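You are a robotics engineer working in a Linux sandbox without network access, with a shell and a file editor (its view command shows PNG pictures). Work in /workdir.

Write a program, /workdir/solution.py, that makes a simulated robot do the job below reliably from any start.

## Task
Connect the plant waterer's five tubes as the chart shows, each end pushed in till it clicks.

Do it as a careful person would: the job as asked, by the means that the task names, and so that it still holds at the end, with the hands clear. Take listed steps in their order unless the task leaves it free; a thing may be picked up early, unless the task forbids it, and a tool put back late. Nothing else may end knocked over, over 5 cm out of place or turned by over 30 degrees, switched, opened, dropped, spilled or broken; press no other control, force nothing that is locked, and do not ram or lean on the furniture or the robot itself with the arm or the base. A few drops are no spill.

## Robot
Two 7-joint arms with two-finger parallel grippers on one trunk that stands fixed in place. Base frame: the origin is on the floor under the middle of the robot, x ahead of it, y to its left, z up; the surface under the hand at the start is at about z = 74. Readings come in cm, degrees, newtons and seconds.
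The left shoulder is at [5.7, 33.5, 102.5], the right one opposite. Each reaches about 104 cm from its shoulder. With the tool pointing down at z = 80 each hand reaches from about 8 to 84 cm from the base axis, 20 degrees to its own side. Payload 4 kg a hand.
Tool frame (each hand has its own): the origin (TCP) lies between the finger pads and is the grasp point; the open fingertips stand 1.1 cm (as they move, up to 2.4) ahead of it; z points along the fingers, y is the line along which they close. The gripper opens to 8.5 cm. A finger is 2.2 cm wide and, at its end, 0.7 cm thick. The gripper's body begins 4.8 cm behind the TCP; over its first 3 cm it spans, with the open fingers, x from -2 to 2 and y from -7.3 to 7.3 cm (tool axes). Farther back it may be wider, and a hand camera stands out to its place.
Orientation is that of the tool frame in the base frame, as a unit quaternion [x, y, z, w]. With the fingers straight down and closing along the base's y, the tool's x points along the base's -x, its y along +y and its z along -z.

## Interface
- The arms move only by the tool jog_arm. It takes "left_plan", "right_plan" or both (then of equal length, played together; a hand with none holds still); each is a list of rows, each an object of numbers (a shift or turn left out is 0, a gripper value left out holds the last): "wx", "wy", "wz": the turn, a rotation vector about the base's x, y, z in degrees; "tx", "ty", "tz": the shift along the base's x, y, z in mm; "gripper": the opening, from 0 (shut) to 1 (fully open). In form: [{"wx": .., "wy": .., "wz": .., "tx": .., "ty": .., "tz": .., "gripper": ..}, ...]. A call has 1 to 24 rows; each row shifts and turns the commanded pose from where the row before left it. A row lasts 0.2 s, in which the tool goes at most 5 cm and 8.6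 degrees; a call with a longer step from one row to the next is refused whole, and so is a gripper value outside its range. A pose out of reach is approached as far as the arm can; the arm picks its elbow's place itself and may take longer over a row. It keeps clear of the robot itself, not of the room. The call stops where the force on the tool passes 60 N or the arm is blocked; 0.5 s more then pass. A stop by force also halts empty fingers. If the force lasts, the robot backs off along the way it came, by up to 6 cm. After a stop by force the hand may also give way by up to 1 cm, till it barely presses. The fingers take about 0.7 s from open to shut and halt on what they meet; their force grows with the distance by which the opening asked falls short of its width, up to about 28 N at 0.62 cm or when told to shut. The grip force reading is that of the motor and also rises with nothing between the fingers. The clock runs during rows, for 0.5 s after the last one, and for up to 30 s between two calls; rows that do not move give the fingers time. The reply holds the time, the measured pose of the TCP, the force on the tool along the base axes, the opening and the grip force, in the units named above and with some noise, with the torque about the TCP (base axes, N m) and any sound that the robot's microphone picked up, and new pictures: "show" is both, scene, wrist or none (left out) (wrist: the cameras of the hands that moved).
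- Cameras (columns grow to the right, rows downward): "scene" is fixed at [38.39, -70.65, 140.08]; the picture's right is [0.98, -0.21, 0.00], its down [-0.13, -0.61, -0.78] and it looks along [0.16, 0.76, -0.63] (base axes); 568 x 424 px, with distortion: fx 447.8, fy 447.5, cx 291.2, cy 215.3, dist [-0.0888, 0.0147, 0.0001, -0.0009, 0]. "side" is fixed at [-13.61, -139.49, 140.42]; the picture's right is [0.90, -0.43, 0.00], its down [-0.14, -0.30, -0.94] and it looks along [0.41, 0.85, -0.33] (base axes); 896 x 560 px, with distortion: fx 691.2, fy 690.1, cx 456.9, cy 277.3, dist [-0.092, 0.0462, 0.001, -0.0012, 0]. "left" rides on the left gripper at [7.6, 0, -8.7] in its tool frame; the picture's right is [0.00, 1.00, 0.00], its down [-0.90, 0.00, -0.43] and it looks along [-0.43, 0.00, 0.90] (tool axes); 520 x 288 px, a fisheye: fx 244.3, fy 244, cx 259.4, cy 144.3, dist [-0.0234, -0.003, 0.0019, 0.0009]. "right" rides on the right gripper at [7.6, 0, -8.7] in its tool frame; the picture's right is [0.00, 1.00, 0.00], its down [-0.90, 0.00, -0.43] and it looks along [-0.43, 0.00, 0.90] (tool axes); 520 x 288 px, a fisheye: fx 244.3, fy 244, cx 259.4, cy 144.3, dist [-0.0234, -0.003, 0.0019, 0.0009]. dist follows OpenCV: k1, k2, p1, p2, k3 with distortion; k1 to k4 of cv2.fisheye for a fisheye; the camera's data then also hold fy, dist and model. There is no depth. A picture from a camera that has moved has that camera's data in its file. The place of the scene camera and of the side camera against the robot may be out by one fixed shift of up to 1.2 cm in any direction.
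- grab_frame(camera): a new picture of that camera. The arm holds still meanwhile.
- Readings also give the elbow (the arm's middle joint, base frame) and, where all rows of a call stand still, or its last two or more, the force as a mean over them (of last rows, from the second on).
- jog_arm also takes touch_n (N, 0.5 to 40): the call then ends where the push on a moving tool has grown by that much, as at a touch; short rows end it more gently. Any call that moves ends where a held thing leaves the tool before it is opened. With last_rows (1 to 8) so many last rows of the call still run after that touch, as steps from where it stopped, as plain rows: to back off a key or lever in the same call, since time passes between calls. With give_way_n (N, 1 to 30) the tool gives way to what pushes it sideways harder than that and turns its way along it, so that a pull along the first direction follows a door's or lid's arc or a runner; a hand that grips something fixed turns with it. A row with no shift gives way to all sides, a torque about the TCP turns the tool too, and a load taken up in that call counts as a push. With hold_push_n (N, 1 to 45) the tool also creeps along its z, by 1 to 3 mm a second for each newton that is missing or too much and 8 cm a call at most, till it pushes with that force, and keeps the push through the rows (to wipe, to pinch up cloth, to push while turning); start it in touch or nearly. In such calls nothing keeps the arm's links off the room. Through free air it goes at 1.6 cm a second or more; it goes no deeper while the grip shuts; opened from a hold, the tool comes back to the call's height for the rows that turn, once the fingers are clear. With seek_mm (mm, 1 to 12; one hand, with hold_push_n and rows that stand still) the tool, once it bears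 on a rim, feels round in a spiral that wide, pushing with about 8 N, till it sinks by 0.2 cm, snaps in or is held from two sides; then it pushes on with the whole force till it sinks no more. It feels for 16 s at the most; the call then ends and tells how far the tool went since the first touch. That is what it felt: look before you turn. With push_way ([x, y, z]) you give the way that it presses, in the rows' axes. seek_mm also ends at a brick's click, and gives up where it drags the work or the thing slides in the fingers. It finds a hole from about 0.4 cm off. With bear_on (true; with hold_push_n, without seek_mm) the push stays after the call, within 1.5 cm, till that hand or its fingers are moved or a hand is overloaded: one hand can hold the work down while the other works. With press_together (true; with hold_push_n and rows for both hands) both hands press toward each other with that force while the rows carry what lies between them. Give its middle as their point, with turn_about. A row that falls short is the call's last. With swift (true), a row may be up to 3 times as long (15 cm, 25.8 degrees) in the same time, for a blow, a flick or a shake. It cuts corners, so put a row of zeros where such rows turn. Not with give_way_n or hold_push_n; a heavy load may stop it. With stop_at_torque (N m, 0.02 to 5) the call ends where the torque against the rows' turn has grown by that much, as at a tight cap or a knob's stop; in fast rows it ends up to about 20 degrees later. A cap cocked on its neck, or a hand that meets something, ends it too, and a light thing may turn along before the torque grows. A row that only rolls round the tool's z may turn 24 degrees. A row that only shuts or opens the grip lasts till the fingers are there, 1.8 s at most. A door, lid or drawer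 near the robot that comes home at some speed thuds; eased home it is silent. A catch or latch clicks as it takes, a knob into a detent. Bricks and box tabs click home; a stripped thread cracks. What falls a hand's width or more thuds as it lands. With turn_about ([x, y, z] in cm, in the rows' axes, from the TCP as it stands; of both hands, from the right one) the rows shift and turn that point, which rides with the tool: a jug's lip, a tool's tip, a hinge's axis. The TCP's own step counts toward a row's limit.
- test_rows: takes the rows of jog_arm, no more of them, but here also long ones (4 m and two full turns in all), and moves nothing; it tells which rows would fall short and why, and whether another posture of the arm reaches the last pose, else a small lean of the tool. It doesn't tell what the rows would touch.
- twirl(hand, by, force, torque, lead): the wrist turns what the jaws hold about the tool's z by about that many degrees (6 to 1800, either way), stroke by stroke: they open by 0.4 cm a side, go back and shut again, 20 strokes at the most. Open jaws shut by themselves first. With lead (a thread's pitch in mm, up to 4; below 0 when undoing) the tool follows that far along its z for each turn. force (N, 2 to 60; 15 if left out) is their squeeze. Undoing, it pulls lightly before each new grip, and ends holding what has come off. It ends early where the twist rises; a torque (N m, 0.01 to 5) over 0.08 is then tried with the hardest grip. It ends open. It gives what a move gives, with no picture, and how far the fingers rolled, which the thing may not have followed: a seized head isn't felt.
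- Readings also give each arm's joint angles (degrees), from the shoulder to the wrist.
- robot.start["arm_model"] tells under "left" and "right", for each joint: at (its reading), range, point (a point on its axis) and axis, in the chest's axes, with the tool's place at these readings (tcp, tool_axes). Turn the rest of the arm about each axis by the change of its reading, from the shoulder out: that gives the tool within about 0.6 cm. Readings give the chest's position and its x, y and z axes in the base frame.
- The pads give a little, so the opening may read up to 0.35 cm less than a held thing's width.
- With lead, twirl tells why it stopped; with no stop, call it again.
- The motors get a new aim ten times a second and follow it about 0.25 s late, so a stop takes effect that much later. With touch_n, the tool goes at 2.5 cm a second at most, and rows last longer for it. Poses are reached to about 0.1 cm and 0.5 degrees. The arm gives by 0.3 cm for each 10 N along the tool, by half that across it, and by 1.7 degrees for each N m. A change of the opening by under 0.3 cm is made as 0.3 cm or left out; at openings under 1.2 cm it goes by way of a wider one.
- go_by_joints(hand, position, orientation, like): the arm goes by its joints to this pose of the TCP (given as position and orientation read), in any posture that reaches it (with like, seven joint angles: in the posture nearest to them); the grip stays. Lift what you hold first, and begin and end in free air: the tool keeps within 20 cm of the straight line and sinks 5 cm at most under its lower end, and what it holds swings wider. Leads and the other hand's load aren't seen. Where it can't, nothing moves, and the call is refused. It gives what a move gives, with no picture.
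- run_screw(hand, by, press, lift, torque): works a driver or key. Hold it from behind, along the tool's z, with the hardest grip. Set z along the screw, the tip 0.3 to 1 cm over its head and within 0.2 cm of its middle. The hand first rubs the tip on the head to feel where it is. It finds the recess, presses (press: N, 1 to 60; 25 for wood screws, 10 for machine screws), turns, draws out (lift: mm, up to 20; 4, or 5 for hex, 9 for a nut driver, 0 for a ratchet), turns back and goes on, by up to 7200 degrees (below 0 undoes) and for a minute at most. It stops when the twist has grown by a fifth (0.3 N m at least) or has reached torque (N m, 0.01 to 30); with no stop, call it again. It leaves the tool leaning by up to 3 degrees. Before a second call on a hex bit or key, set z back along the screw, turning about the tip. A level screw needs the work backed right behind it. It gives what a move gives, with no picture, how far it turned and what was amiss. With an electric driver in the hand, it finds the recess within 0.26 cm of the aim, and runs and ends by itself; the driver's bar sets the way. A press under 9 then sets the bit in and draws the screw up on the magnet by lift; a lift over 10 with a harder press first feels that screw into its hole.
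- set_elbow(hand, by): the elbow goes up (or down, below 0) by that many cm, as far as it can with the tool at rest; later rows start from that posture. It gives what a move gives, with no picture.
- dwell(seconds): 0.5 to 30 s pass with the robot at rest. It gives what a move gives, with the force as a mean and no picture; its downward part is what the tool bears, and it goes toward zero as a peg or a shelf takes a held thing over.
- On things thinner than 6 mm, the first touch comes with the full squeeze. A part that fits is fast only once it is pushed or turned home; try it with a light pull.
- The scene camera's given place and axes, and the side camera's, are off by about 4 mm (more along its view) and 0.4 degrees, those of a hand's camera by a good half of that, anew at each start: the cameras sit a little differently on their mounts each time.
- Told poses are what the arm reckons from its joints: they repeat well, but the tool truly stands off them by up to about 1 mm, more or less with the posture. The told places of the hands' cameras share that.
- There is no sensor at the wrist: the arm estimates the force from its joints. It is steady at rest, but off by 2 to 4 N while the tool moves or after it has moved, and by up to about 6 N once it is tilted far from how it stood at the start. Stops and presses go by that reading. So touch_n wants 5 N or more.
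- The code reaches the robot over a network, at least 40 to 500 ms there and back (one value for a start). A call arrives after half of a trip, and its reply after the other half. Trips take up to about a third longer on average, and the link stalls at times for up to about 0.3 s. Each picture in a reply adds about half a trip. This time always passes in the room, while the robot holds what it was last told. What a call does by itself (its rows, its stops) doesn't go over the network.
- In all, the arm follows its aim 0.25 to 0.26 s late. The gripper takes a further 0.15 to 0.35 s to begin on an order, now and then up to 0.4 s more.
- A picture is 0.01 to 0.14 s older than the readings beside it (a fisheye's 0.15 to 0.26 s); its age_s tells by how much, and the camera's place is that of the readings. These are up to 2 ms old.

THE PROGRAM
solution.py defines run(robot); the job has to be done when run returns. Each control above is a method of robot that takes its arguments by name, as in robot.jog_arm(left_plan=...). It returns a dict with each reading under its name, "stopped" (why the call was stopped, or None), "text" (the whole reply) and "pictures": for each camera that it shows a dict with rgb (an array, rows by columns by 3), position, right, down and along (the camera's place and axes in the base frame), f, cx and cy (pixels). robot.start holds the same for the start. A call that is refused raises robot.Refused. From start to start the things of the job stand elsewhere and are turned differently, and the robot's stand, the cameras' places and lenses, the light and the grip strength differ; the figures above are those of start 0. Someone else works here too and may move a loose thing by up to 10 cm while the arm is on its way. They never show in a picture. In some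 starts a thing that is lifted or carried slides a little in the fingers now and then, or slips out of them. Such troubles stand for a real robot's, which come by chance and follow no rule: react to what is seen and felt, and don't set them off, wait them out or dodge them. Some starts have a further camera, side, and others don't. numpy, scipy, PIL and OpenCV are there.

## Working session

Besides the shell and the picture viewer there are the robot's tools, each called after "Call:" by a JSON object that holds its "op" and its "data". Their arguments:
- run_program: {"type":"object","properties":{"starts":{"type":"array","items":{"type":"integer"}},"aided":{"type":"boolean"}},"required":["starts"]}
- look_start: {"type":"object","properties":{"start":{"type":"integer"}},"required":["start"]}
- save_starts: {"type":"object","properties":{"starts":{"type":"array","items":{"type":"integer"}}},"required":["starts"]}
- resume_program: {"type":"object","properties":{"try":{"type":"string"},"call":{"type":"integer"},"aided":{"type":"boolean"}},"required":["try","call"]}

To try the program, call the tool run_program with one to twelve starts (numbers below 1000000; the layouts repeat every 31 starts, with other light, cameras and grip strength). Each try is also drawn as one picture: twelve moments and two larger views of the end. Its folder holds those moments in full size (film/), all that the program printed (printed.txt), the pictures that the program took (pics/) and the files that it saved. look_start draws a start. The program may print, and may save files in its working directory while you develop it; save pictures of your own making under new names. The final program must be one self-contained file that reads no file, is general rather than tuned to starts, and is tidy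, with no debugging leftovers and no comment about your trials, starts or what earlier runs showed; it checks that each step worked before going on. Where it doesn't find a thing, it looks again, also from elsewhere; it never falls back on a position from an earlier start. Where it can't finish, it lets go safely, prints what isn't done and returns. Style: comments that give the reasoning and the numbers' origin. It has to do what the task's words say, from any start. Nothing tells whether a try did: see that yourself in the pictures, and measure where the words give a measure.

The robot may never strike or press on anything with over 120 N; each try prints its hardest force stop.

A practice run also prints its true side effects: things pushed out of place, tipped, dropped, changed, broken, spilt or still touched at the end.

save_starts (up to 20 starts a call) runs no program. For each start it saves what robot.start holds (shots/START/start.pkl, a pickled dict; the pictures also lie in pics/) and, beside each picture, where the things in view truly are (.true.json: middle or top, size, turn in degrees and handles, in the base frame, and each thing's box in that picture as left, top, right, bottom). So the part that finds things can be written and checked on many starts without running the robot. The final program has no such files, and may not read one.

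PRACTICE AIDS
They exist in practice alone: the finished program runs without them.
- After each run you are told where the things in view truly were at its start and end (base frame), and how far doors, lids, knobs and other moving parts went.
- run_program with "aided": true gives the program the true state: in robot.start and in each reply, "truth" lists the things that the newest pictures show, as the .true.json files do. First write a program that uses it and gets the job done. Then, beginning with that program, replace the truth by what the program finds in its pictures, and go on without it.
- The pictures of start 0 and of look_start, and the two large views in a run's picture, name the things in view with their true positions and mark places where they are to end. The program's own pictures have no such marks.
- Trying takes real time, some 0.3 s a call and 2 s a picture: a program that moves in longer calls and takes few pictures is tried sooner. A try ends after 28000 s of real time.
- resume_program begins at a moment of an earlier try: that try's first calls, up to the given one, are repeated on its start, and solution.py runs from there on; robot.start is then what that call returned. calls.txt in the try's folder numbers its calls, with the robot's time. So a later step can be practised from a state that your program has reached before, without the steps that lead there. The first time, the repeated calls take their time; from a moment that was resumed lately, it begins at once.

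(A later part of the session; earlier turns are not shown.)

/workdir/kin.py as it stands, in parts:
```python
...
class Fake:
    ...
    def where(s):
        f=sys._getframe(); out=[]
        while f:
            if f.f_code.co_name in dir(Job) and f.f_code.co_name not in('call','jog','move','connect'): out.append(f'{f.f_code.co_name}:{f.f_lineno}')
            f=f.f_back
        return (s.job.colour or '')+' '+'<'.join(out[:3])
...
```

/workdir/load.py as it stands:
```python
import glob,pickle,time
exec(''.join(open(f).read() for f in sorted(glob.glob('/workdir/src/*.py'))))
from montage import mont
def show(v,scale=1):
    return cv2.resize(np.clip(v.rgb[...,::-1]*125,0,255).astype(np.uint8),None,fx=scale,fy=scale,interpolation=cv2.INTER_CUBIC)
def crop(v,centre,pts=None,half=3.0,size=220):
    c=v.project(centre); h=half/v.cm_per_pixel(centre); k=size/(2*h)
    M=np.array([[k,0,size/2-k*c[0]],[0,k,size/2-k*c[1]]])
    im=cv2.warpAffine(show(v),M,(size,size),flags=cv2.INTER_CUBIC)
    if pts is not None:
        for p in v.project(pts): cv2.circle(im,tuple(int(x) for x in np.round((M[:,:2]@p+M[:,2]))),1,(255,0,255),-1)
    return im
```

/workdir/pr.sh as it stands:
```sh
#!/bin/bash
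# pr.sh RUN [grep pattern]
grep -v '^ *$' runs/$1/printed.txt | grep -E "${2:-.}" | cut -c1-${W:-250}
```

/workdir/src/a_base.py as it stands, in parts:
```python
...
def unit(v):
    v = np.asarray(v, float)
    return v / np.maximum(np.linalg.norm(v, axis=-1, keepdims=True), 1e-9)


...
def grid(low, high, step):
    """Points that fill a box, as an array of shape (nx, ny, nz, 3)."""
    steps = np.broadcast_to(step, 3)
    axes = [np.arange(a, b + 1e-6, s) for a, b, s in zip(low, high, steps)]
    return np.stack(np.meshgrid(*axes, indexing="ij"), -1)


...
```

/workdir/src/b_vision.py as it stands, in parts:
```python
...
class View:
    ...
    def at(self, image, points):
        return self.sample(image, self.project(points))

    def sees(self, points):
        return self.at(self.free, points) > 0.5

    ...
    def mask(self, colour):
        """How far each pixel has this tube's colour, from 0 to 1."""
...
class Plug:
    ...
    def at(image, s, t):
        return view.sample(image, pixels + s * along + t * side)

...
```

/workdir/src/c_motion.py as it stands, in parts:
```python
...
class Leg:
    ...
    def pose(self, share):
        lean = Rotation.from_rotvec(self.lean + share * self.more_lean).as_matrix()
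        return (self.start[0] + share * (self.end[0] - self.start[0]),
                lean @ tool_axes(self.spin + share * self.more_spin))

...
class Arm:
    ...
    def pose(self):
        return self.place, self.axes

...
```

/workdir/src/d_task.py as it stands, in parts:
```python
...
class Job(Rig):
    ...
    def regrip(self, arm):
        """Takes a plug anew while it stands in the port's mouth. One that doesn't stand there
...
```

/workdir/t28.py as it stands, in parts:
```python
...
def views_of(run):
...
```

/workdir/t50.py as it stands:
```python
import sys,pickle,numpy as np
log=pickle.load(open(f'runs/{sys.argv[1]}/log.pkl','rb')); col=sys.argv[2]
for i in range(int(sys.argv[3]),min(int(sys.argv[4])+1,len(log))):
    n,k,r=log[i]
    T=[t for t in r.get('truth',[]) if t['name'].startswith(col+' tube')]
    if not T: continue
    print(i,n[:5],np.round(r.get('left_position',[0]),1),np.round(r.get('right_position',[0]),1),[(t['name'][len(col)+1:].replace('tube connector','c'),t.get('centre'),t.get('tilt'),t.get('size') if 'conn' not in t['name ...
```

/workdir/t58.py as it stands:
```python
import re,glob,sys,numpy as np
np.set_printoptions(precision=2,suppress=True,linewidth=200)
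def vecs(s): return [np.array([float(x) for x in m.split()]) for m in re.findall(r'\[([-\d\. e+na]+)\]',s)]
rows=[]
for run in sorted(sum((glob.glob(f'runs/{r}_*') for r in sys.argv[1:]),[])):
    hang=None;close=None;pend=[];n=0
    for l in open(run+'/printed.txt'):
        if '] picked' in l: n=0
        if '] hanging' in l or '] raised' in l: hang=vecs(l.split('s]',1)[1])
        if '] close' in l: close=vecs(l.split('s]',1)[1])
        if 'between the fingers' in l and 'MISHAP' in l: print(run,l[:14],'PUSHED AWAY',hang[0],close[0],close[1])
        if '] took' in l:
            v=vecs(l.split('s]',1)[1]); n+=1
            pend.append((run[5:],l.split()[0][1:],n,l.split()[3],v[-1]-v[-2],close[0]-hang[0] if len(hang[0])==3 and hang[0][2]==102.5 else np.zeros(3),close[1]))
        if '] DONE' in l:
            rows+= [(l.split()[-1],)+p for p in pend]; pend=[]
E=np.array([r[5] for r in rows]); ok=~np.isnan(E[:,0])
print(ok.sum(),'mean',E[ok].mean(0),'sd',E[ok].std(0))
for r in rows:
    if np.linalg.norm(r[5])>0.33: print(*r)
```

Call:
{"op": "run_program", "data": {"starts": [0,2,6,11,12,13,15,16,17,21,23,26], "aided": true}}

```text
start 0: the program ran to its end; ended at 1776 s after 703 calls; force stops 0; side effects: none; picture: runs/028_start0/film.png
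truly, at the start (base frame, cm): blue tube middle [51.4, 34.1, 74.4]; blue tube connector middle [61.3, 33.8, 74.7], turned -113.0 degrees; blue tube connector middle [59.6, 29.7, 74.7], turned -113.0 degrees; black tube middle [44.3, 21.4, 74.4]; black tube connector middle [53.5, 24.5, 74.7], turned -85.0 degrees; black tube connector middle [53.9, 20.1, 74.7], turned -85.0 degrees; green tube middle [37.8, 13.8, 74.4]; green tube connector middle [47.0, 16.7, 74.7], turned -86.0 degrees; green tube connector middle [47.4, 12.3, 74.7], turned -86.0 degrees; red tube middle [38.6, -17.4, 74.4]; red tube connector middle [48.2, -16.2, 74.7], turned -96.0 degrees; red tube connector middle [47.8, -20.6, 74.7], turned -96.0 degrees; yellow tube middle [44.1, -24.4, 74.4]; yellow tube connector middle [53.4, -26.9, 74.7], turned -118.0 degrees; yellow tube connector middle [51.4, -30.8, 74.7], turned -118.0 degrees; dip tube middle [55.2, 40.5, 79.9], turned 90.0 degrees
truly, at the end (base frame, cm): blue tube middle [56.4, -5.0, 89.4]; blue tube connector middle [65.0, -10.7, 82.3], turned 172.0 degrees; blue tube connector middle [49.7, -5.1, 80.7], turned 117.0 degrees; black tube middle [57.7, 11.5, 91.0]; black tube connector middle [50.1, 6.3, 80.7], turned 57.0 degrees; black tube connector middle [65.7, 19.3, 86.3], turned 22.0 degrees; green tube middle [55.8, -9.7, 90.7]; green tube connector middle [49.6, -8.9, 80.7], turned -53.0 degrees; green tube connector middle [63.4, -11.1, 82.9], turned -28.0 degrees; red tube middle [56.2, -1.6, 90.3]; red tube connector middle [63.8, -2.8, 83.0], turned -154.0 degrees; red tube connector middle [50.0, 2.4, 80.9], turned -134.0 degrees; yellow tube middle [59.6, -1.1, 81.0]; yellow tube connector middle [49.9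, -3.3, 79.3], turned 86.0 degrees; yellow tube connector middle [51.2, 4.2, 79.3], turned 73.0 degrees; dip tube middle [55.2, 40.5, 79.9], turned 90.0 degrees
                                                                                                                                                                                                                                                                                                                                                                                                                                                                                                                                                                                                                                                                                                                                                                                                                                                                                                                                                                                                                                                                                                                                                                                                                                                                                                                                                                                                                                                                                                                                                                                                                                                                                                                                                                                                                                                                                                                                                                                                                                                                                                                                                                                                                                                                                                                               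                                                                                                                                                                                                                                     
real 2268 sim 1775.7 calls 700

start 2: the program ran to its end; ended at 979 s after 458 calls; force stops 0; side effects: none; picture: runs/028_start2/film.png
truly, at the start (base frame, cm): blue tube middle [38.9, 27.1, 74.4]; blue tube connector middle [48.5, 28.1, 74.7], turned -98.0 degrees; blue tube connector middle [48.0, 23.7, 74.7], turned -97.0 degrees; black tube middle [36.5, 17.7, 74.4]; black tube connector middle [45.9, 20.2, 74.7], turned -89.0 degrees; black tube connector middle [46.0, 15.7, 74.7], turned -89.0 degrees; green tube middle [35.5, 8.1, 74.4]; green tube connector middle [44.7, 11.3, 74.7], turned -84.0 degrees; green tube connector middle [45.1, 6.9, 74.7], turned -84.0 degrees; red tube middle [38.7, -24.2, 74.4]; red tube connector middle [47.8, -20.7, 74.7], turned -83.0 degrees; red tube connector middle [48.3, -25.1, 74.7], turned -83.0 degrees; yellow tube middle [27.8, -37.8, 74.3]; yellow tube connector middle [36.3, -33.2, 74.7], turned -75.0 degrees; yellow tube connector middle [37.4, -37.4, 74.7], turned -75.0 degrees; sealed water tank middle [58.9, 18.7, 79.6], turned -103.0 degrees
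truly, at the end (base frame, cm): blue tube middle [51.9, -17.0, 89.9]; blue tube connector middle [59.3, -24.2, 82.9], turned 137.0 degrees; blue tube connector middle [45.4, -10.6, 80.7], turned 120.0 degrees; black tube middle [52.0, 9.0, 90.4]; black tube connector middle [59.4, 18.6, 86.3], turned -130.0 degrees; black tube connector middle [45.1, 0.8, 80.7], turned -85.0 degrees; green tube middle [52.2, -14.5, 90.6]; green tube connector middle [45.6, -14.4, 80.7], turned -45.0 degrees; green tube connector middle [59.3, -16.0, 82.9], turned -31.0 degrees; red tube middle [51.6, -5.4, 90.5]; red tube connector middle [59.2, -7.8, 82.9], turned -157.0 degrees; red tube connector middle [45.2, -3.0, 80.7], turned -122.0 degrees; yellow tube middle [52.3, -4.4, 90.4]; yellow tube connector middle [45.3, -6.8, 80.7], turned 69.0 degrees; yellow tube connector middle [59.2, 0.4, 82.9], turned 35.0 degrees; dip tube middle [50.2, 35.5, 79.9], turned 90.0 degrees
                                                                                                                                                                                                                                                                                                                                                                                                                                                                                                                                                                                                                                                                                                                                                                                                                                                                                                                                                                                                                                                                                                                                                                                                                                                                                                                                                                                                                                                                            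                                                                                                                                                                                                                                                                                                                                                                                                                                                                                                                                                                                                                                                                                                                                                                                                                                                                                                                                                                                                                                                                                         
real 1545 sim 979.0 calls 458

start 6: the program ran to its end; ended at 931 s after 462 calls; force stops 0; side effects: none; picture: runs/028_start6/film.png
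truly, at the start (base frame, cm): blue tube middle [38.9, 28.6, 74.4]; blue tube connector middle [48.5, 28.6, 74.7], turned -103.0 degrees; blue tube connector middle [47.5, 24.3, 74.7], turned -103.0 degrees; black tube middle [33.7, 18.1, 74.4]; black tube connector middle [43.3, 19.2, 74.7], turned -97.0 degrees; black tube connector middle [42.8, 14.9, 74.7], turned -97.0 degrees; green tube middle [34.3, 10.8, 74.4]; green tube connector middle [44.0, 10.7, 74.7], turned -104.0 degrees; green tube connector middle [42.9, 6.4, 74.7], turned -104.0 degrees; red tube middle [38.8, -20.8, 74.4]; red tube connector middle [48.5, -20.9, 74.7], turned -104.0 degrees; red tube connector middle [47.4, -25.2, 74.7], turned -104.0 degrees; yellow tube middle [38.3, -32.0, 74.4]; yellow tube connector middle [47.9, -30.9, 74.7], turned -97.0 degrees; yellow tube connector middle [47.4, -35.2, 74.7], turned -97.0 degrees; herb trough middle [59.1, -9.9, 79.6], turned -92.0 degrees
truly, at the end (base frame, cm): blue tube middle [51.4, -15.7, 90.4]; blue tube connector middle [56.9, -22.1, 82.9], turned 131.0 degrees; blue tube connector middle [45.1, -11.2, 80.7], turned 109.0 degrees; black tube middle [53.0, 7.5, 90.7]; black tube connector middle [46.3, 0.1, 80.7], turned 70.0 degrees; black tube connector middle [59.4, 17.4, 86.3], turned 34.0 degrees; green tube middle [50.0, -15.2, 90.8]; green tube connector middle [44.6, -15.0, 80.7], turned -33.0 degrees; green tube connector middle [57.2, -13.9, 82.9], turned -3.0 degrees; red tube middle [50.9, -4.7, 90.8]; red tube connector middle [57.6, -5.7, 82.9], turned -152.0 degrees; red tube connector middle [45.9, -3.7, 80.7], turned -135.0 degrees; yellow tube middle [52.0, -3.6, 90.4]; yellow tube connector middle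 [45.5, -7.4, 80.7], turned 59.0 degrees; yellow tube connector middle [57.9, 2.5, 82.9], turned 40.0 degrees; dip tube middle [50.2, 35.5, 79.9], turned 90.0 degrees
                                                                                                                                                                                                                                                                                                                                                                                                                                                                                                                                                                                                                                                                                                                                                                                                                                                                                                                                                                                                                                                                                                                                                                                                                                                                                                                                                                                                                                                                                                                                                                                                                                                                                                                                                                                                                                                                                                                                                                                                                                                                                                                                                                                                                                                                                                                         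                                                                                                                                                                                                                                            
real 1498 sim 930.9 calls 462

start 11: the program ran to its end; ended at 1074 s after 453 calls; force stops 0; side effects: none; picture: runs/028_start11/film.png
truly, at the start (base frame, cm): blue tube middle [29.5, 31.1, 74.4]; blue tube connector middle [38.6, 34.2, 74.7], turned -85.0 degrees; blue tube connector middle [39.0, 29.8, 74.7], turned -85.0 degrees; black tube middle [34.0, 21.4, 74.4]; black tube connector middle [43.5, 23.4, 74.7], turned -92.0 degrees; black tube connector middle [43.4, 19.0, 74.7], turned -92.0 degrees; green tube middle [24.9, 13.8, 74.4]; green tube connector middle [34.1, 16.7, 74.7], turned -86.0 degrees; green tube connector middle [34.4, 12.3, 74.7], turned -86.0 degrees; red tube middle [32.8, -15.5, 74.4]; red tube connector middle [42.5, -15.2, 74.7], turned -101.0 degrees; red tube connector middle [41.6, -19.5, 74.7], turned -101.0 degrees; yellow tube middle [26.2, -24.8, 74.4]; yellow tube connector middle [35.7, -22.7, 74.7], turned -91.0 degrees; yellow tube connector middle [35.6, -27.1, 74.7], turned -91.0 degrees; dip tube middle [56.0, 40.5, 79.9], turned 90.0 degrees
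truly, at the end (base frame, cm): blue tube middle [46.6, -11.2, 90.1]; blue tube connector middle [52.4, -18.4, 82.9], turned 131.0 degrees; blue tube connector middle [39.6, -6.0, 80.7], turned 114.0 degrees; black tube middle [47.6, 13.0, 90.3]; black tube connector middle [40.0, 5.4, 80.7], turned 71.0 degrees; black tube connector middle [55.2, 22.7, 86.3], turned 33.0 degrees; green tube middle [45.3, -10.4, 90.7]; green tube connector middle [39.5, -9.8, 80.7], turned -52.0 degrees; green tube connector middle [52.8, -10.2, 82.9], turned -27.0 degrees; red tube middle [46.2, -1.1, 90.6]; red tube connector middle [39.9, 1.5, 80.7], turned 50.0 degrees; red tube connector middle [53.2, -2.0, 82.9], turned 34.0 degrees; yellow tube middle [46.2, 1.3, 90.4]; yellow tube connector middle [39.8, -2.2, 80.7], turned 66.0 degrees; yellow tube connector middle [53.6, 6.1, 82.9], turned 40.0 degrees; dip tube middle [45.2, 40.5, 79.9], turned 90.0 degrees
                                                                                                                                                                                                                                                                                                                                                                                                                                                                                                                                                                                                                                                                                                                                                                                                                                                                                                                                                                                                                                                                                                                                                                                                                                                                                                                                                                                                                                                                                      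                                                                                                                                                                                                                                                                                                                                                                                                                                                                                                                                                                                                                                                                                                                                                                                                                                                                                                                                                                                                                                                                              
real 1569 sim 1073.9 calls 453

start 12: the program ran to its end; ended at 893 s after 445 calls; force stops 0; side effects: none; picture: runs/028_start12/film.png
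truly, at the start (base frame, cm): blue tube middle [39.3, 38.7, 74.4]; blue tube connector middle [48.9, 38.5, 74.7], turned -105.0 degrees; blue tube connector middle [47.8, 34.2, 74.7], turned -105.0 degrees; black tube middle [40.9, 26.2, 74.4]; black tube connector middle [50.2, 29.1, 74.7], turned -86.0 degrees; black tube connector middle [50.5, 24.7, 74.7], turned -86.0 degrees; green tube middle [40.3, 19.9, 74.4]; green tube connector middle [49.9, 21.4, 74.7], turned -95.0 degrees; green tube connector middle [49.5, 17.0, 74.7], turned -95.0 degrees; red tube middle [36.9, -11.3, 74.4]; red tube connector middle [46.5, -10.9, 74.7], turned -101.0 degrees; red tube connector middle [45.7, -15.2, 74.7], turned -101.0 degrees; yellow tube middle [42.1, -24.2, 74.4]; yellow tube connector middle [51.6, -22.8, 74.7], turned -95.0 degrees; yellow tube connector middle [51.3, -27.1, 74.7], turned -95.0 degrees; sealed water tank middle [63.6, 25.9, 79.6], turned -101.0 degrees
truly, at the end (base frame, cm): blue tube middle [57.0, -6.0, 90.2]; blue tube connector middle [63.4, -12.9, 82.9], turned 134.0 degrees; blue tube connector middle [51.8, 0.1, 80.7], turned 115.0 degrees; black tube middle [57.5, 17.6, 91.4]; black tube connector middle [64.1, 25.7, 86.3], turned -139.0 degrees; black tube connector middle [51.5, 11.5, 80.8], turned -96.0 degrees; green tube middle [57.1, -3.8, 90.9]; green tube connector middle [51.9, -3.7, 80.7], turned -50.0 degrees; green tube connector middle [62.9, -4.8, 83.0], turned -26.0 degrees; red tube middle [56.1, 5.7, 90.8]; red tube connector middle [62.4, 3.5, 83.0], turned -146.0 degrees; red tube connector middle [51.6, 7.7, 80.8], turned -127.0 degrees; yellow tube middle [56.9, 6.8, 90.8]; yellow tube connector middle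 [51.7, 3.9, 80.7], turned 65.0 degrees; yellow tube connector middle [62.0, 11.6, 82.9], turned 44.0 degrees; dip tube middle [55.2, 45.5, 79.9], turned 90.0 degrees
                                                                                                                                                                                                                                                                                                                                                                                                                                                                                                                                                                                                                                                                                                                                                                                                                                                                                                                                                                                                                                                                                                                                                                                                                                                                                                                                                                                                                                                                                                                                                                                                                                                                                                                                                                                                                                                                                                                                                                                                                                                                                                                                                                                                                                                                                                                         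                                                                                                                                                                                                                                            
real 1504 sim 893.2 calls 445

start 13: the program ran to its end; ended at 993 s after 475 calls; force stops 0; side effects: none; picture: runs/028_start13/film.png
truly, at the start (base frame, cm): blue tube middle [23.1, 31.1, 74.4]; blue tube connector middle [29.3, 38.4, 74.7], turned -54.0 degrees; blue tube connector middle [31.9, 34.9, 74.7], turned -54.0 degrees; black tube middle [32.3, 24.6, 74.4]; black tube connector middle [40.4, 29.0, 74.7], turned -65.0 degrees; black tube connector middle [42.3, 25.0, 74.7], turned -65.0 degrees; green tube middle [25.1, 18.2, 74.4]; green tube connector middle [34.0, 22.0, 74.7], turned -80.0 degrees; green tube connector middle [34.8, 17.7, 74.7], turned -80.0 degrees; red tube middle [28.4, -10.7, 74.4]; red tube connector middle [38.1, -10.6, 74.7], turned -103.0 degrees; red tube connector middle [37.1, -14.8, 74.7], turned -102.0 degrees; yellow tube middle [27.7, -22.9, 74.4]; yellow tube connector middle [37.0, -20.3, 74.7], turned -88.0 degrees; yellow tube connector middle [37.2, -24.7, 74.7], turned -88.0 degrees; herb trough middle [48.6, -2.7, 79.6], turned -89.0 degrees
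truly, at the end (base frame, cm): blue tube middle [41.7, -6.2, 89.3]; blue tube connector middle [47.0, -15.1, 83.0], turned 136.0 degrees; blue tube connector middle [36.2, 0.1, 80.7], turned 119.0 degrees; black tube middle [43.0, 17.5, 90.9]; black tube connector middle [52.8, 22.8, 86.3], turned -93.0 degrees; black tube connector middle [35.7, 11.5, 80.7], turned -74.0 degrees; green tube middle [41.0, -5.0, 90.9]; green tube connector middle [36.4, -3.7, 80.7], turned -47.0 degrees; green tube connector middle [46.9, -7.0, 82.9], turned -25.0 degrees; red tube middle [40.6, 3.9, 90.6]; red tube connector middle [35.8, 7.6, 80.8], turned 65.0 degrees; red tube connector middle [46.7, 1.3, 82.9], turned 40.0 degrees; yellow tube middle [40.5, 6.6, 90.9]; yellow tube connector middle [46.6, 9.4, 82.9], turned -176.0 degrees; yellow tube connector middle [36.0, 3.9, 80.7], turned -146.0 degrees; sealed water tank middle [52.4, 22.9, 79.6], turned -97.0 degrees
                                                                                                                                                                                                                                                                                                                                                                                                                                                                                                                                                                                                                                                                                                                                                                                                                                                                                                                                                                                                                                                                                                                                                                                                                                                                                                                                                                                                                                                                            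                                                                                                                                                                                                                                                                                                                                                                                                                                                                                                                                                                                                                                                                                                                                                                                                                                                                                                                                                                                                                                                                                         
real 1599 sim 992.9 calls 475

start 15: the program ran to its end; ended at 894 s after 414 calls; force stops 0; side effects: none; picture: runs/028_start15/film.png
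truly, at the start (base frame, cm): blue tube middle [39.3, 32.9, 74.4]; blue tube connector middle [48.9, 31.9, 74.7], turned -109.0 degrees; blue tube connector middle [47.5, 27.7, 74.7], turned -109.0 degrees; black tube middle [44.7, 21.2, 74.4]; black tube connector middle [54.1, 23.5, 74.7], turned -90.0 degrees; black tube connector middle [54.2, 19.1, 74.7], turned -90.0 degrees; green tube middle [33.0, 15.9, 74.3]; green tube connector middle [42.7, 16.7, 74.7], turned -99.0 degrees; green tube connector middle [42.0, 12.4, 74.7], turned -99.0 degrees; red tube middle [41.0, -16.0, 74.4]; red tube connector middle [50.6, -15.2, 74.7], turned -99.0 degrees; red tube connector middle [49.9, -19.6, 74.7], turned -99.0 degrees; yellow tube middle [34.1, -21.6, 74.3]; yellow tube connector middle [43.6, -23.3, 74.7], turned -113.0 degrees; yellow tube connector middle [41.8, -27.3, 74.7], turned -113.0 degrees; mini funnel middle [46.2, 40.5, 78.0], turned 90.0 degrees
truly, at the end (base frame, cm): blue tube middle [55.6, -12.0, 90.1]; blue tube connector middle [61.9, -19.2, 82.9], turned 133.0 degrees; blue tube connector middle [49.6, -6.0, 80.7], turned 111.0 degrees; black tube middle [57.2, 11.7, 91.2]; black tube connector middle [64.8, 19.5, 86.3], turned -129.0 degrees; black tube connector middle [50.7, 5.3, 80.7], turned -96.0 degrees; green tube middle [55.9, -9.3, 90.6]; green tube connector middle [62.4, -11.1, 82.9], turned 135.0 degrees; green tube connector middle [49.3, -9.8, 80.7], turned 109.0 degrees; red tube middle [55.9, -0.4, 90.7]; red tube connector middle [62.9, -2.8, 82.9], turned -155.0 degrees; red tube connector middle [50.3, 1.5, 80.7], turned -139.0 degrees; yellow tube middle [56.8, 0.4, 90.5]; yellow tube connector middle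 [50.0, -2.2, 80.7], turned 59.0 degrees; yellow tube connector middle [63.5, 5.3, 82.9], turned 34.0 degrees; dip tube middle [55.2, 40.5, 79.9], turned 90.0 degrees
                                                                                                                                                                                                                                                                                                                                                                                                                                                                                                                                                                                                                                                                                                                                                                                                                                                                                                                                                                                                                                                                                                                                                                                                                                                                                                                                                                                                                                                                                                                                                                                                                                                                                                                                                                                                                                                                                                                                                                                                                                                                                                                                                                                                                                                                                                                         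                                                                                                                                                                                                                                            
real 1439 sim 893.5 calls 414

start 16: the program ran to its end; ended at 1612 s after 644 calls; force stops 0; side effects: none; picture: runs/028_start16/film.png
truly, at the start (base frame, cm): blue tube middle [29.8, 33.5, 74.4]; blue tube connector middle [39.4, 34.1, 74.7], turned -100.0 degrees; blue tube connector middle [38.7, 29.8, 74.7], turned -100.0 degrees; black tube middle [27.8, 22.7, 74.4]; black tube connector middle [37.0, 25.8, 74.7], turned -85.0 degrees; black tube connector middle [37.3, 21.4, 74.7], turned -85.0 degrees; green tube middle [33.1, 13.3, 74.4]; green tube connector middle [42.4, 16.1, 74.7], turned -87.0 degrees; green tube connector middle [42.6, 11.7, 74.7], turned -87.0 degrees; red tube middle [24.7, -16.9, 74.3]; red tube connector middle [34.4, -16.7, 74.7], turned -102.0 degrees; red tube connector middle [33.5, -21.0, 74.7], turned -102.0 degrees; yellow tube middle [28.6, -28.6, 74.4]; yellow tube connector middle [38.2, -27.8, 74.7], turned -99.0 degrees; yellow tube connector middle [37.6, -32.2, 74.7], turned -98.0 degrees; sealed water tank middle [54.7, 21.8, 79.6], turned -103.0 degrees
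truly, at the end (base frame, cm): blue tube middle [38.4, -6.6, 81.3]; blue tube connector middle [44.7, -2.1, 76.0], turned -80.0 degrees; blue tube connector middle [46.3, -5.9, 75.5], turned -80.0 degrees; black tube middle [47.1, 13.0, 90.6]; black tube connector middle [55.2, 21.7, 86.3], turned -133.0 degrees; black tube connector middle [39.6, 5.8, 80.7], turned -91.0 degrees; green tube middle [44.5, -9.0, 88.8]; green tube connector middle [39.8, -9.4, 80.7], turned -48.0 degrees; green tube connector middle [51.8, -10.7, 83.0], turned -25.0 degrees; red tube middle [45.4, -1.0, 90.5]; red tube connector middle [39.7, 2.0, 80.7], turned 66.0 degrees; red tube connector middle [51.9, -2.4, 82.9], turned 44.0 degrees; yellow tube middle [45.4, 2.0, 90.7]; yellow tube connector middle [39.7, -1.6, 80.9], turned 60.0 degrees; yellow tube connector middle [52.1, 5.8, 82.9], turned 43.0 degrees; dip tube middle [45.2, 40.5, 79.9], turned 90.0 degrees
                                                                                                                                                                                                                                                                                                                                                                                                                                                                                                                                                                                                                                                                                                                                                                                                                                                                                                                                                                                                                                                                                                                                                                                                                                                                                                                                                                                                                                                                                      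                                                                                                                                                                                                                                                                                                                                                                                                                                                                                                                                                                                                                                                                                                                                                                                                                                                                                                                                                                                                                                                                              
real 2124 sim 1612.0 calls 644

start 17: the program ran to its end; ended at 997 s after 490 calls; force stops 0; side effects: none; picture: runs/028_start17/film.png
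truly, at the start (base frame, cm): blue tube middle [23.4, 33.5, 74.3]; blue tube connector middle [32.6, 36.4, 74.7], turned -86.0 degrees; blue tube connector middle [33.0, 32.0, 74.7], turned -86.0 degrees; black tube middle [34.1, 26.9, 74.4]; black tube connector middle [43.5, 28.9, 74.7], turned -92.0 degrees; black tube connector middle [43.4, 24.5, 74.7], turned -92.0 degrees; green tube middle [25.9, 17.3, 74.4]; green tube connector middle [34.7, 21.4, 74.7], turned -79.0 degrees; green tube connector middle [35.6, 17.1, 74.7], turned -78.0 degrees; red tube middle [34.5, -12.5, 74.4]; red tube connector middle [43.9, -10.3, 74.7], turned -90.0 degrees; red tube connector middle [43.9, -14.7, 74.7], turned -90.0 degrees; yellow tube middle [33.2, -23.4, 74.4]; yellow tube connector middle [42.8, -23.3, 74.7], turned -102.0 degrees; yellow tube connector middle [41.9, -27.6, 74.7], turned -102.0 degrees; dip tube middle [48.8, 45.5, 79.9], turned 90.0 degrees
truly, at the end (base frame, cm): blue tube middle [47.0, -6.2, 90.5]; blue tube connector middle [42.5, -1.0, 80.7], turned -40.0 degrees; blue tube connector middle [52.0, -12.5, 82.9], turned -17.0 degrees; black tube middle [48.0, 18.7, 90.6]; black tube connector middle [54.5, 28.5, 86.3], turned -132.0 degrees; black tube connector middle [41.9, 10.4, 80.7], turned -89.0 degrees; green tube middle [46.1, -5.1, 91.0]; green tube connector middle [42.7, -4.8, 80.7], turned -48.0 degrees; green tube connector middle [51.8, -4.3, 82.9], turned -30.0 degrees; red tube middle [45.9, 5.1, 90.9]; red tube connector middle [51.7, 3.9, 82.9], turned -155.0 degrees; red tube connector middle [42.1, 6.6, 80.7], turned -130.0 degrees; yellow tube middle [47.1, 6.4, 90.7]; yellow tube connector middle [42.3, 2.8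, 80.7], turned 69.0 degrees; yellow tube connector middle [51.6, 12.1, 82.9], turned 40.0 degrees; sealed water tank middle [54.0, 28.7, 79.6], turned -106.0 degrees
                                                                                                                                                                                                                                                                                                                                                                                                                                                                                                                                                                                                                                                                                                                                                                                                                                                                                                                                                                                                                                                                                                                                                                                                                                                                                                                                                                                                                                                                                                                                                                                                                                                                                                                                                                                                                                                                                                                                                                                                                                                                                                                                                                                                                                                                                                                         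                                                                                                                                                                                                                                            
real 1692 sim 996.8 calls 490

start 21: the program ran to its end; ended at 880 s after 415 calls; force stops 0; side effects: none; picture: runs/028_start21/film.png
truly, at the start (base frame, cm): blue tube middle [27.2, 19.2, 74.4]; blue tube connector middle [36.6, 21.4, 74.7], turned -90.0 degrees; blue tube connector middle [36.6, 17.0, 74.7], turned -90.0 degrees; black tube middle [24.7, 9.8, 74.3]; black tube connector middle [33.9, 12.9, 74.7], turned -85.0 degrees; black tube connector middle [34.3, 8.5, 74.7], turned -85.0 degrees; green tube middle [34.2, 4.8, 74.4]; green tube connector middle [43.8, 5.9, 74.7], turned -97.0 degrees; green tube connector middle [43.3, 1.5, 74.7], turned -97.0 degrees; red tube middle [28.1, -24.4, 74.4]; red tube connector middle [37.7, -25.5, 74.7], turned -110.0 degrees; red tube connector middle [36.2, -29.6, 74.7], turned -110.0 degrees; yellow tube middle [34.6, -39.4, 74.4]; yellow tube connector middle [44.1, -37.4, 74.7], turned -91.0 degrees; yellow tube connector middle [44.0, -41.8, 74.7], turned -91.0 degrees; sealed water tank middle [55.0, 11.6, 79.6], turned -100.0 degrees
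truly, at the end (base frame, cm): blue tube middle [46.0, -20.9, 90.4]; blue tube connector middle [52.0, -27.6, 82.9], turned 136.0 degrees; blue tube connector middle [41.0, -15.1, 80.7], turned 123.0 degrees; black tube middle [47.8, 2.6, 90.6]; black tube connector middle [39.8, -3.8, 80.8], turned 76.0 degrees; black tube connector middle [55.5, 11.5, 86.3], turned 31.0 degrees; green tube middle [46.5, -18.6, 90.9]; green tube connector middle [41.4, -18.9, 80.7], turned -44.0 degrees; green tube connector middle [52.4, -19.3, 82.9], turned -30.0 degrees; red tube middle [45.8, -9.4, 90.7]; red tube connector middle [52.9, -11.2, 82.9], turned -159.0 degrees; red tube connector middle [40.2, -7.6, 80.7], turned -128.0 degrees; yellow tube middle [47.1, -8.3, 90.5]; yellow tube connector middle [40.6, -11.3, 80.7], turned 71.0 degrees; yellow tube connector middle [53.4, -3.0, 82.9], turned 38.0 degrees; dip tube middle [45.2, 30.5, 79.9], turned 90.0 degrees
                                                                                                                                                                                                                                                                                                                                                                                                                                                                                                                                                                                                                                                                                                                                                                                                                                                                                                                                                                                                                                                                                                                                                                                                                                                                                                                                                                                                                                                                           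                                                                                                                                                                                                                                                                                                                                                                                                                                                                                                                                                                                                                                                                                                                                                                                                                                                                                                                                                                                                                                                                                          
real 1431 sim 879.5 calls 415

start 23: the program ran to its end; ended at 963 s after 489 calls; force stops 0; side effects: none; picture: runs/028_start23/film.png
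truly, at the start (base frame, cm): blue tube middle [32.2, 31.5, 74.2]; blue tube connector middle [40.4, 36.5, 74.7], turned -72.0 degrees; blue tube connector middle [41.8, 32.3, 74.7], turned -72.0 degrees; black tube middle [35.0, 20.0, 74.4]; black tube connector middle [44.1, 22.9, 74.7], turned -87.0 degrees; black tube connector middle [44.6, 18.6, 74.7], turned -86.0 degrees; green tube middle [43.1, 23.6, 74.4]; green tube connector middle [52.6, 21.6, 74.7], turned -115.0 degrees; green tube connector middle [50.7, 17.6, 74.7], turned -115.0 degrees; red tube middle [41.3, -12.7, 74.4]; red tube connector middle [50.7, -10.3, 74.7], turned -89.0 degrees; red tube connector middle [50.8, -14.7, 74.7], turned -89.0 degrees; yellow tube middle [37.7, -19.5, 74.4]; yellow tube connector middle [47.3, -18.6, 74.7], turned -98.0 degrees; yellow tube connector middle [46.7, -22.9, 74.7], turned -97.0 degrees; dip tube middle [55.2, 45.5, 79.9], turned 90.0 degrees
truly, at the end (base frame, cm): blue tube middle [56.7, -4.7, 89.6]; blue tube connector middle [62.1, -12.5, 83.0], turned 137.0 degrees; blue tube connector middle [51.0, -0.8, 80.7], turned 124.0 degrees; black tube middle [57.1, 18.0, 90.5]; black tube connector middle [65.2, 26.8, 86.3], turned -138.0 degrees; black tube connector middle [49.6, 10.5, 80.7], turned -95.0 degrees; green tube middle [55.9, -4.4, 90.9]; green tube connector middle [51.4, -4.6, 80.8], turned -45.0 degrees; green tube connector middle [62.4, -4.4, 82.9], turned -26.0 degrees; red tube middle [55.5, 5.3, 90.7]; red tube connector middle [62.6, 3.8, 83.0], turned -158.0 degrees; red tube connector middle [50.1, 6.7, 80.7], turned -128.0 degrees; yellow tube middle [56.9, 6.4, 90.5]; yellow tube connector middle [50.5, 2.9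, 80.7], turned 73.0 degrees; yellow tube connector middle [63.0, 12.0, 82.9], turned 41.0 degrees; dip tube middle [55.2, 45.5, 79.9], turned 90.0 degrees
                                                                                                                                                                                                                                                                                                                                                                                                                                                                                                                                                                                                                                                                                                                                                                                                                                                                                                                                                                                                                                                                                                                                                                                                                                                                                                                                                                                                                                                                                                                                                                                                                                                                                                                                                                                                                                                                                                                                                                                                                                                                                                                                                                                                                                                                                                                                    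                                                                                                                                                                                                                                 
real 1596 sim 962.7 calls 489

start 26: the program ran to its end; ended at 1350 s after 546 calls; force stops 0; side effects: none; picture: runs/028_start26/film.png
truly, at the start (base frame, cm): blue tube middle [36.9, 31.4, 74.4]; blue tube connector middle [46.5, 31.7, 74.7], turned -102.0 degrees; blue tube connector middle [45.7, 27.5, 74.7], turned -101.0 degrees; black tube middle [46.7, 25.3, 74.4]; black tube connector middle [56.7, 25.3, 74.7], turned -125.0 degrees; black tube connector middle [54.1, 21.7, 74.7], turned -125.0 degrees; green tube middle [43.7, 15.4, 74.4]; green tube connector middle [53.1, 17.6, 74.7], turned -90.0 degrees; green tube connector middle [53.1, 13.2, 74.7], turned -90.0 degrees; red tube middle [32.8, -14.2, 74.3]; red tube connector middle [41.1, -9.4, 74.7], turned -74.0 degrees; red tube connector middle [42.4, -13.6, 74.7], turned -74.0 degrees; yellow tube middle [46.7, -23.9, 74.4]; yellow tube connector middle [56.1, -26.2, 74.7], turned -117.0 degrees; yellow tube connector middle [54.1, -30.1, 74.7], turned -117.0 degrees; drip pump middle [50.8, -1.9, 76.8], turned -88.0 degrees
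truly, at the end (base frame, cm): blue tube middle [57.8, -10.1, 90.5]; blue tube connector middle [63.1, -16.4, 82.9], turned 145.0 degrees; blue tube connector middle [52.1, -5.7, 80.8], turned 122.0 degrees; black tube middle [59.4, 12.6, 90.4]; black tube connector middle [51.7, 5.7, 80.7], turned 105.0 degrees; black tube connector middle [66.5, 21.2, 86.4], turned 41.0 degrees; green tube middle [56.4, -9.2, 90.9]; green tube connector middle [52.3, -9.5, 80.7], turned -48.0 degrees; green tube connector middle [62.6, -8.3, 83.0], turned -26.0 degrees; red tube middle [56.3, 0.4, 90.9]; red tube connector middle [62.1, 0.0, 82.9], turned -151.0 degrees; red tube connector middle [51.8, 1.9, 80.8], turned -128.0 degrees; yellow tube middle [55.9, 3.1, 90.7]; yellow tube connector middle [61.7, 8.2, 82.9], turned -146.0 degrees; yellow tube connector middle [52.0, -1.9, 80.7], turned -127.0 degrees; dip tube middle [55.2, 40.5, 79.9], turned 90.0 degrees
                                                                                                                                                                                                                                                                                                                                                                                                                                                                                                                                                                                                                                                                                                                                                                                                                                                                                                                                                                                                                                                                                                                                                                                                                                                                                                                                                                                                                                                                                 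                                                                                                                                                                                                                                                                                                                                                                                                                                                                                                                                                                                                                                                                                                                                                                                                                                                                                                                                                                                                                                                                                   
real 2071 sim 1349.8 calls 546
```

```bash
cd /workdir; cat > mis.sh <<'E'
#!/bin/bash
r=$1; shift
for s in "$@"; do echo -n "== $s: "; W=110 ./pr.sh ${r}_start$s 'MISHAP|INJECT|DONE|Not done|Trace|Error|\] shift|regrip' | sed 's/ l \[.*//; s/ \(left\|right\) \[.*//; s/ [0-9]*s\]/]/; s/MISHAP //; s/regrip.*/regrip/; s/shift.*/shift/' | awk '{k=$0; sub(/^\[[^]]*\] /,"",k); if(k==p){n++}else{if(n)printf " x%d",n+1; n=0; printf "; %s",$0}; p=k} END{if(n)printf " x%d",n+1; print ""}' ; done
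E
chmod +x mis.sh; ./mis.sh 028 0 2 6 11 12 13 15 16 17 21 23 26; python3 t58.py 028; python3 - <<'E'
import re,glob,numpy as np
np.set_printoptions(precision=2,suppress=True,linewidth=200)
def vecs(s): return [np.array([float(x) for x in m.split()]) for m in re.findall(r'\[([-\d\. e+na]+)\]',s)]
L=[];S={};A=[]
for run in sorted(glob.glob('/workdir/runs/028_*')):
    k=0
    for l in open(run+'/printed.txt'):
        if '] last' in l: L.append(np.r_[tuple(vecs(l.split('s]',1)[1]))])
        if '] angle' in l: A.append(float(l.split()[-1]))
        if '] seat' in l: S.setdefault((l.split()[3],k%2),[]).append(round(vecs(l.split('s]',1)[1])[0].max(),2)); k+=1
L=np.array(L); print(len(L),L.mean(0),L.std(0)); print(np.sort(np.linalg.norm(L[:,:3],axis=1))[-8:]); print(np.percentile(A,[0,10,25,50,75,100]))
for k in S: print(k,np.array(S[k]))
E
```

```text
== 0: ; [85] DONE red; [108] INJECT station yellow; [116] the right hand has no hold of the plug; [132] the left hand met something; [144] the left hand fell short; [161] the left hand met something x2; [195] the plug is no longer there; [207] the left hand fell short; [218] no plug lies there within reach x2; [267] the right hand fell short; [347] DONE green; [424] shift x2; [431] regrip; [432] the right hand has no hold of the plug; [459] no plug lies there within reach; [478] no loose plug is in sight; [555] DONE black; [573] no plug lies there within reach x2; [616] no loose plug is in sight; [631] no plug lies there within reach; [649] no loose plug is in sight; [664] no plug lies there within reach x2; Not done: the yellow tube isn't connected.; Not done: the blue tube is in the pump only.
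== 2: ; [29] INJECT high red; [33] the right hand has no hold of the plug; [111] DONE red; [192] DONE yellow; [230] the hand has pushed the hanging plug aside; [286] DONE green; [365] DONE blue; [446] DONE black
== 6: ; [45] the hand has pushed the hanging plug aside; [101] DONE red; [179] DONE yellow; [203] INJECT station green; [211] the left hand has no hold of the plug; [290] DONE green; [369] DONE blue; [450] DONE black
== 11: ; [29] INJECT station red; [37] the right hand has no hold of the plug; [125] DONE red; [203] DONE yellow; [282] DONE green; [361] DONE blue; [441] DONE black
== 12: ; [85] DONE red; [163] DONE yellow; [201] the hand has pushed the hanging plug aside; [257] DONE green; [337] DONE blue; [377] the hand has pushed the hanging plug aside; [433] DONE black
== 13: ; [85] DONE red; [106] INJECT high yellow; [110] the right hand has no hold of the plug; [189] DONE yellow; [271] DONE blue; [310] the hand has pushed the hanging plug aside x2; [381] DONE black; [461] DONE green
== 15: ; [85] DONE red; [163] DONE yellow; [242] DONE green; [321] DONE blue; [402] DONE black
== 16: ; [85] DONE red; [163] DONE yellow; [201] the hand has pushed the hanging plug aside; [257] DONE green; [281] INJECT station blue; [289] the left hand has no hold of the plug; [317] the plug is no longer there x2; [373] the right hand met something; [401] the plug is no longer there x3; [483] the right hand met something x3; [573] the hand has pushed the hanging plug aside; [629] DONE black; Not done: the blue tube isn't connected.
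== 17: ; [85] DONE red; [163] DONE yellow; [202] the hand has pushed the hanging plug aside; [258] DONE green; [280] INJECT high blue; [284] the left hand has no hold of the plug; [321] the hand has pushed the hanging plug aside; [374] shift x2; [381] DONE blue; [420] the hand has pushed the hanging plug aside; [476] DONE black
== 21: ; [85] DONE red; [164] DONE yellow; [243] DONE green; [322] DONE blue; [403] DONE black
== 23: ; [44] the hand has pushed the hanging plug aside; [100] DONE red; [178] DONE yellow; [257] DONE blue; [297] the hand has pushed the hanging plug aside; [346] INJECT near black; [349] the right hand has no hold of the plug; [396] DONE black; [475] DONE green
== 26: ; [85] DONE red; [163] DONE yellow; [242] DONE green; [321] DONE blue; [348] INJECT high black; [352] the left hand has no hold of the plug; [389] the hand has pushed the hanging plug aside; [421] the hanging plug isn't in sight; [437] the hanging plug has moved; [439] the right hand fell short; [532] DONE black
118 mean [-0.01 -0.    0.03] sd [0.08 0.05 0.06]
blue 028_start17 358 2 l [0.4  0.06 0.04] [-4.4  -0.69  1.9 ] [ 0.01 -0.32 -0.95]
132 [-0.04  0.01  0.06 -0.03 -0.17  0.07] [0.14 0.05 0.22 0.12 0.88 0.52]
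[0.6  0.62 0.73 0.73 0.9  0.93 1.02 1.28]
[  9.65  65.71  67.02 108.46 114.53 145.49]
('red', 0) [0.93 0.94 0.93 0.88 0.98 0.96 0.95 0.89 0.95 0.96 0.94 0.97]
('red', 1) [0.97 0.99 0.99 0.95 1.   1.   1.   0.99 1.   0.99 0.92 1.  ]
('yellow', 0) [0.34 0.89 0.87 0.88 0.9  0.94 0.93 0.84 0.91 0.94 0.95 0.92]
('yellow', 1) [-0.16  0.56  0.57  0.7   0.65  0.55  0.65  0.51  0.57  0.55  0.56  0.59]
('green', 0) [0.83 0.93 0.9  0.76 0.88 0.49 0.97 0.76 0.94 0.89 0.93 0.83]
('green', 1) [0.99 0.86 0.7  0.82 0.92 0.81 0.85 0.77 0.8  0.86 0.83 0.82]
('blue', 0) [ 0.93  0.89  0.94  0.93  0.98 -0.04  0.99  0.77  0.92  0.92  0.95  0.82]
('blue', 1) [-0.5   0.93  0.9   0.84  0.9  -0.5   0.99  0.85  0.85  0.82  0.94  0.97]
('black', 0) [0.97 0.99 0.97 0.99 0.97 0.97 0.99 1.   0.99 0.99 0.99 0.98]
('black', 1) [0.85 0.82 0.8  0.8  0.88 0.84 0.85 0.77 0.73 0.89 0.77 0.82]
```

```bash
cd /workdir; for s in 2 6 12 13 16 17 23 26; do W=170 ./pr.sh 028_start$s 'angle|\] close|\] last|MISHAP.*pushed' | grep -B3 'MISHAP' | grep -v "MISHAP\|^--" | sed 's/ [0-9]*s\]/]/' | paste - - - | sed "s/^/$s /; s/  */ /g" | cut -c1-230; done; python3 t50.py 028_start6 red 38 46 | cut -c1-200
```

```text
2 [221] angle 65.71	[225] close [ 50.14 4.08 101.67] [-0.28 0.07 -0.96] 0.98 true [0.06 0.02 0.03]	[230] last [-0.26 -0.05 0.35] 0.5 true [ 0.02 -3.78 0.08]
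6 [36] angle 67.34	[40] close [ 50.41 -3.79 101.63] [-0.31 -0.11 -0.95] 1.0 true [-0.01 -0.01 -0.13]	[45] last [-0.46 -0.06 0.91] 0.95 true [ 0.07 -0.15 0.18]
12 [192] angle 66.09	[196] close [ 50.24 4.29 102.25] [-0.28 0.06 -0.96] 1.0 true [-0.04 -0.09 -0.05]	[201] last [-0.12 -0.02 0.2 ] 0.5 true [ 0.02 -3.79 0.14]
12 [368] angle 66.22	[372] close [ 55.83 4.45 102.22] [ 0.02 0.31 -0.95] 0.94 true [-0.03 -0.05 -0.02]	[377] last [-0.33 -0.1 0.52] 0.5 true [-0.04 -3.89 0.04]
13 [301] angle 77.03	[305] close [ 53.86 3.85 103.87] [-0.05 0.43 -0.9 ] 0.94 true [ 0.54 0.25 -0.17]	[310] last [-0.51 -0.05 0.78] 0.92 true [-0.42 -0.04 0.57]
13 [336] angle 128.27	[340] close [ 44.88 -1.04 104.12] [-0.19 -0.08 -0.98] 0.95 true [ 0.02 -0.06 0.08]	[345] last [-0.48 0.1 1.18] 0.69 true [-0.1 -0.08 0.12]
16 [192] angle 65.45	[196] close [ 50.4 4.28 102.73] [-0.27 0.06 -0.96] 1.0 true [-0.1 0.02 -0.03]	[201] last [-0.31 -0.04 0.51] 0.5 true [-0.13 -3.84 0.33]
16 [564] angle 65.47	[568] close [ 55.98 4.7 102.76] [ 0.01 0.3 -0.95] 0.98 true [ 0.02 -0. -0.06]	[573] last [-0.44 -0.09 0.58] 0.84 true [-0.12 -0.13 0.15]
17 [193] angle 66.81	[197] close [ 49.77 3.98 101.47] [-0.31 0.08 -0.95] 1.0 true [-0.07 0.02 -0.07]	[202] last [-0.23 -0.07 0.4 ] 0.5 true [ 0.21 -3.82 0.05]
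17 [312] angle 63.56	[316] close [ 49.67 4.34 102.61] [-0.28 0.06 -0.96] 0.98 true [ 0.03 -0.04 -0.11]	[321] last [-0.18 -0.06 0.35] 0.5 true [-0. -3.96 0.25]
17 [411] angle 67.09	[415] close [ 55.85 4.4 102.52] [ 0.01 0.3 -0.95] 0.98 true [ 0.05 0. -0.02]	[420] last [-0.44 -0.11 0.78] 0.53 true [-0.18 -3.86 0.34]
23 [35] angle 66.27	[39] close [ 50.12 -3.98 102.6 ] [-0.31 -0.08 -0.95] 1.0 true [ 0.08 0.08 -0.1 ]	[44] last [-0.39 -0.05 0.45] 0.86 true [-0.01 -0.01 0.02]
23 [288] angle 68.01	[292] close [ 55.82 4.28 101.62] [ 0.02 0.31 -0.95] 0.95 true [-0.02 0.02 0.08]	[297] last [-0.44 -0.09 0.58] 0.83 true [-0.19 -0.04 0.05]
26 [380] angle 91.63	[384] close [ 54.27 7.19 104.6 ] [-0.28 0.49 -0.83] 0.77 true [-3.57 -1.49 2.7 ]	[389] last [ 0.38 -0.1 -0.31] 0.16 true [-0.87 0.88 5.93]
38 grab_ [0] [0] [('tube', [52.3, -0.9, 114.7], None, None), ('c', [50.4, -3.8, 101.5], 18, ''), ('c', [41.6, -0.3, 119.5], 65, '')]
39 jog_a [5.750e+01 1.000e-01 1.064e+02] [ 40.8  -0.3 121.3] [('tube', [52.3, -0.9, 114.7], None, None), ('c', [50.4, -3.8, 101.5], 18, ''), ('c', [41.6, -0.3, 119.5], 65, '')]
40 grab_ [0] [0] [('tube', [52.3, -0.9, 114.7], None, None), ('c', [50.4, -3.8, 101.5], 18, ''), ('c', [41.6, -0.3, 119.5], 65, '')]
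41 jog_a [ 53.4   0.5 106.5] [ 40.8  -0.3 121.3] [('tube', [52.3, -0.9, 114.7], None, None), ('c', [50.4, -3.8, 101.5], 18, ''), ('c', [41.6, -0.3, 119.5], 65, '')]
42 jog_a [ 52.6  -3.2 102.7] [ 40.8  -0.3 121.3] [('tube', [52.3, -0.9, 114.7], None, None), ('c', [50.4, -3.8, 101.5], 18, ''), ('c', [41.6, -0.3, 119.5], 65, '')]
43 grab_ [0] [0] [('tube', [52.3, -1.0, 114.7], None, None), ('c', [50.4, -3.8, 101.5], 18, ''), ('c', [41.6, -0.3, 119.5], 65, '')]
44 jog_a [ 49.9  -2.2 103.7] [ 40.8  -0.3 121.3] [('tube', [52.3, -0.9, 114.7], None, None), ('c', [50.2, -3.8, 101.5], 18, ''), ('c', [41.5, -0.3, 119.5], 65, '')]
45 grab_ [0] [0] [('tube', [52.3, -0.9, 114.7], None, None), ('c', [50.2, -3.8, 101.5], 18, ''), ('c', [41.6, -0.3, 119.5], 65, '')]
46 jog_a [ 52.5   1.6 107.6] [ 40.8  -0.3 121.3] [('tube', [52.3, -0.9, 114.7], None, None), ('c', [50.2, -3.8, 101.5], 18, ''), ('c', [41.6, -0.3, 119.5], 65, '')]
```

```bash
cd /workdir; cat > t63.py <<'E'
# centreline of a hanging tube in the taker's frame
from t28 import *
def vecs(s): return [np.array([float(x) for x in m.split()]) for m in re.findall(r'\[([-\d\. e+na]+)\]',s)]
C={}
for a in sys.argv[1:]:
    run,ic,col=a.split(':'); ic=int(ic)
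    if run not in C: C={run:views_of(run)}
    log,txt,V=C[run]
    l=[l for l in txt.split('\n') if l.startswith(f'[{ic} ') and '] close' in l][0]; p,ax=vecs(l.split('s]',1)[1])[:2]
    views=[V[i]() for i in (ic-6,ic-4,ic-2,ic)]; A=views[-1].pose[1]; out=unit(A[:,0]-A[:,0]@ax*unit(ax)); ax=unit(ax); side=np.cross(out,ax)
    row=[];prev=np.zeros(2)
    for s in range(3,17,2):
        g=grid([-2,-2,0],[2,2,0],0.05).reshape(-1,3)[:,:2]+prev
        P=p-s*ax+g[:,:1]*out+g[:,1:]*side
        m=np.array([v.at(cv2.GaussianBlur(v.mask(col),(0,0),1.5),P) for v in views]); seen=np.array([v.sees(P) for v in views])
        sc=np.where(seen.sum(0)>=2,np.where(seen,m,9).min(0)+0.01*seen.sum(0),0)
        k=sc.argmax()
        if sc[k]<0.3: break
        prev=g[k]; row.append(f'{s}:({g[k][0]:.1f},{g[k][1]:.1f})n{seen[:,k].sum()}')
    print(a,views[0].hand,p,ax,*row)
E
python3 t63.py 028_start6:40:red 028_start2:225:green 028_start12:196:green 027_start12:40:red 027_start12:184:green 027_start12:56:red 027_start12:112:yellow 027_start13:518:black 027_start15:209:green 027_start15:357:black
```

```text
028_start6:40:red left [ 50.41  -3.79 101.63] [-0.31 -0.11 -0.94] 3:(0.0,0.1)n4 5:(0.2,0.1)n4 7:(0.4,-0.2)n4 9:(0.6,-0.7)n4 11:(1.1,-1.1)n3
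028_start2:225:green right [ 50.14   4.08 101.67] [-0.28  0.07 -0.96] 3:(0.3,0.1)n4 5:(0.4,0.2)n4 7:(0.7,0.3)n4 9:(0.9,0.7)n4 11:(1.5,1.0)n3
028_start12:196:green right [ 50.24   4.29 102.25] [-0.28  0.06 -0.96] 3:(0.2,0.1)n4 5:(0.5,0.1)n4 7:(0.6,0.4)n4 9:(0.9,0.7)n4Traceback (most recent call last):
  File "/workdir/t63.py", line 9, in <module>
    l=[l for l in txt.split('\n') if l.startswith(f'[{ic} ') and '] close' in l][0]; p,ax=vecs(l.split('s]',1)[1])[:2]
      ~~~~~~~~~~~~~~~~~~~~~~~~~~~~~~~~~~~~~~~~~~~~~~~~~~~~~~~~~~~~~~~~~~~~~~~~~~^^^
IndexError: list index out of range
```

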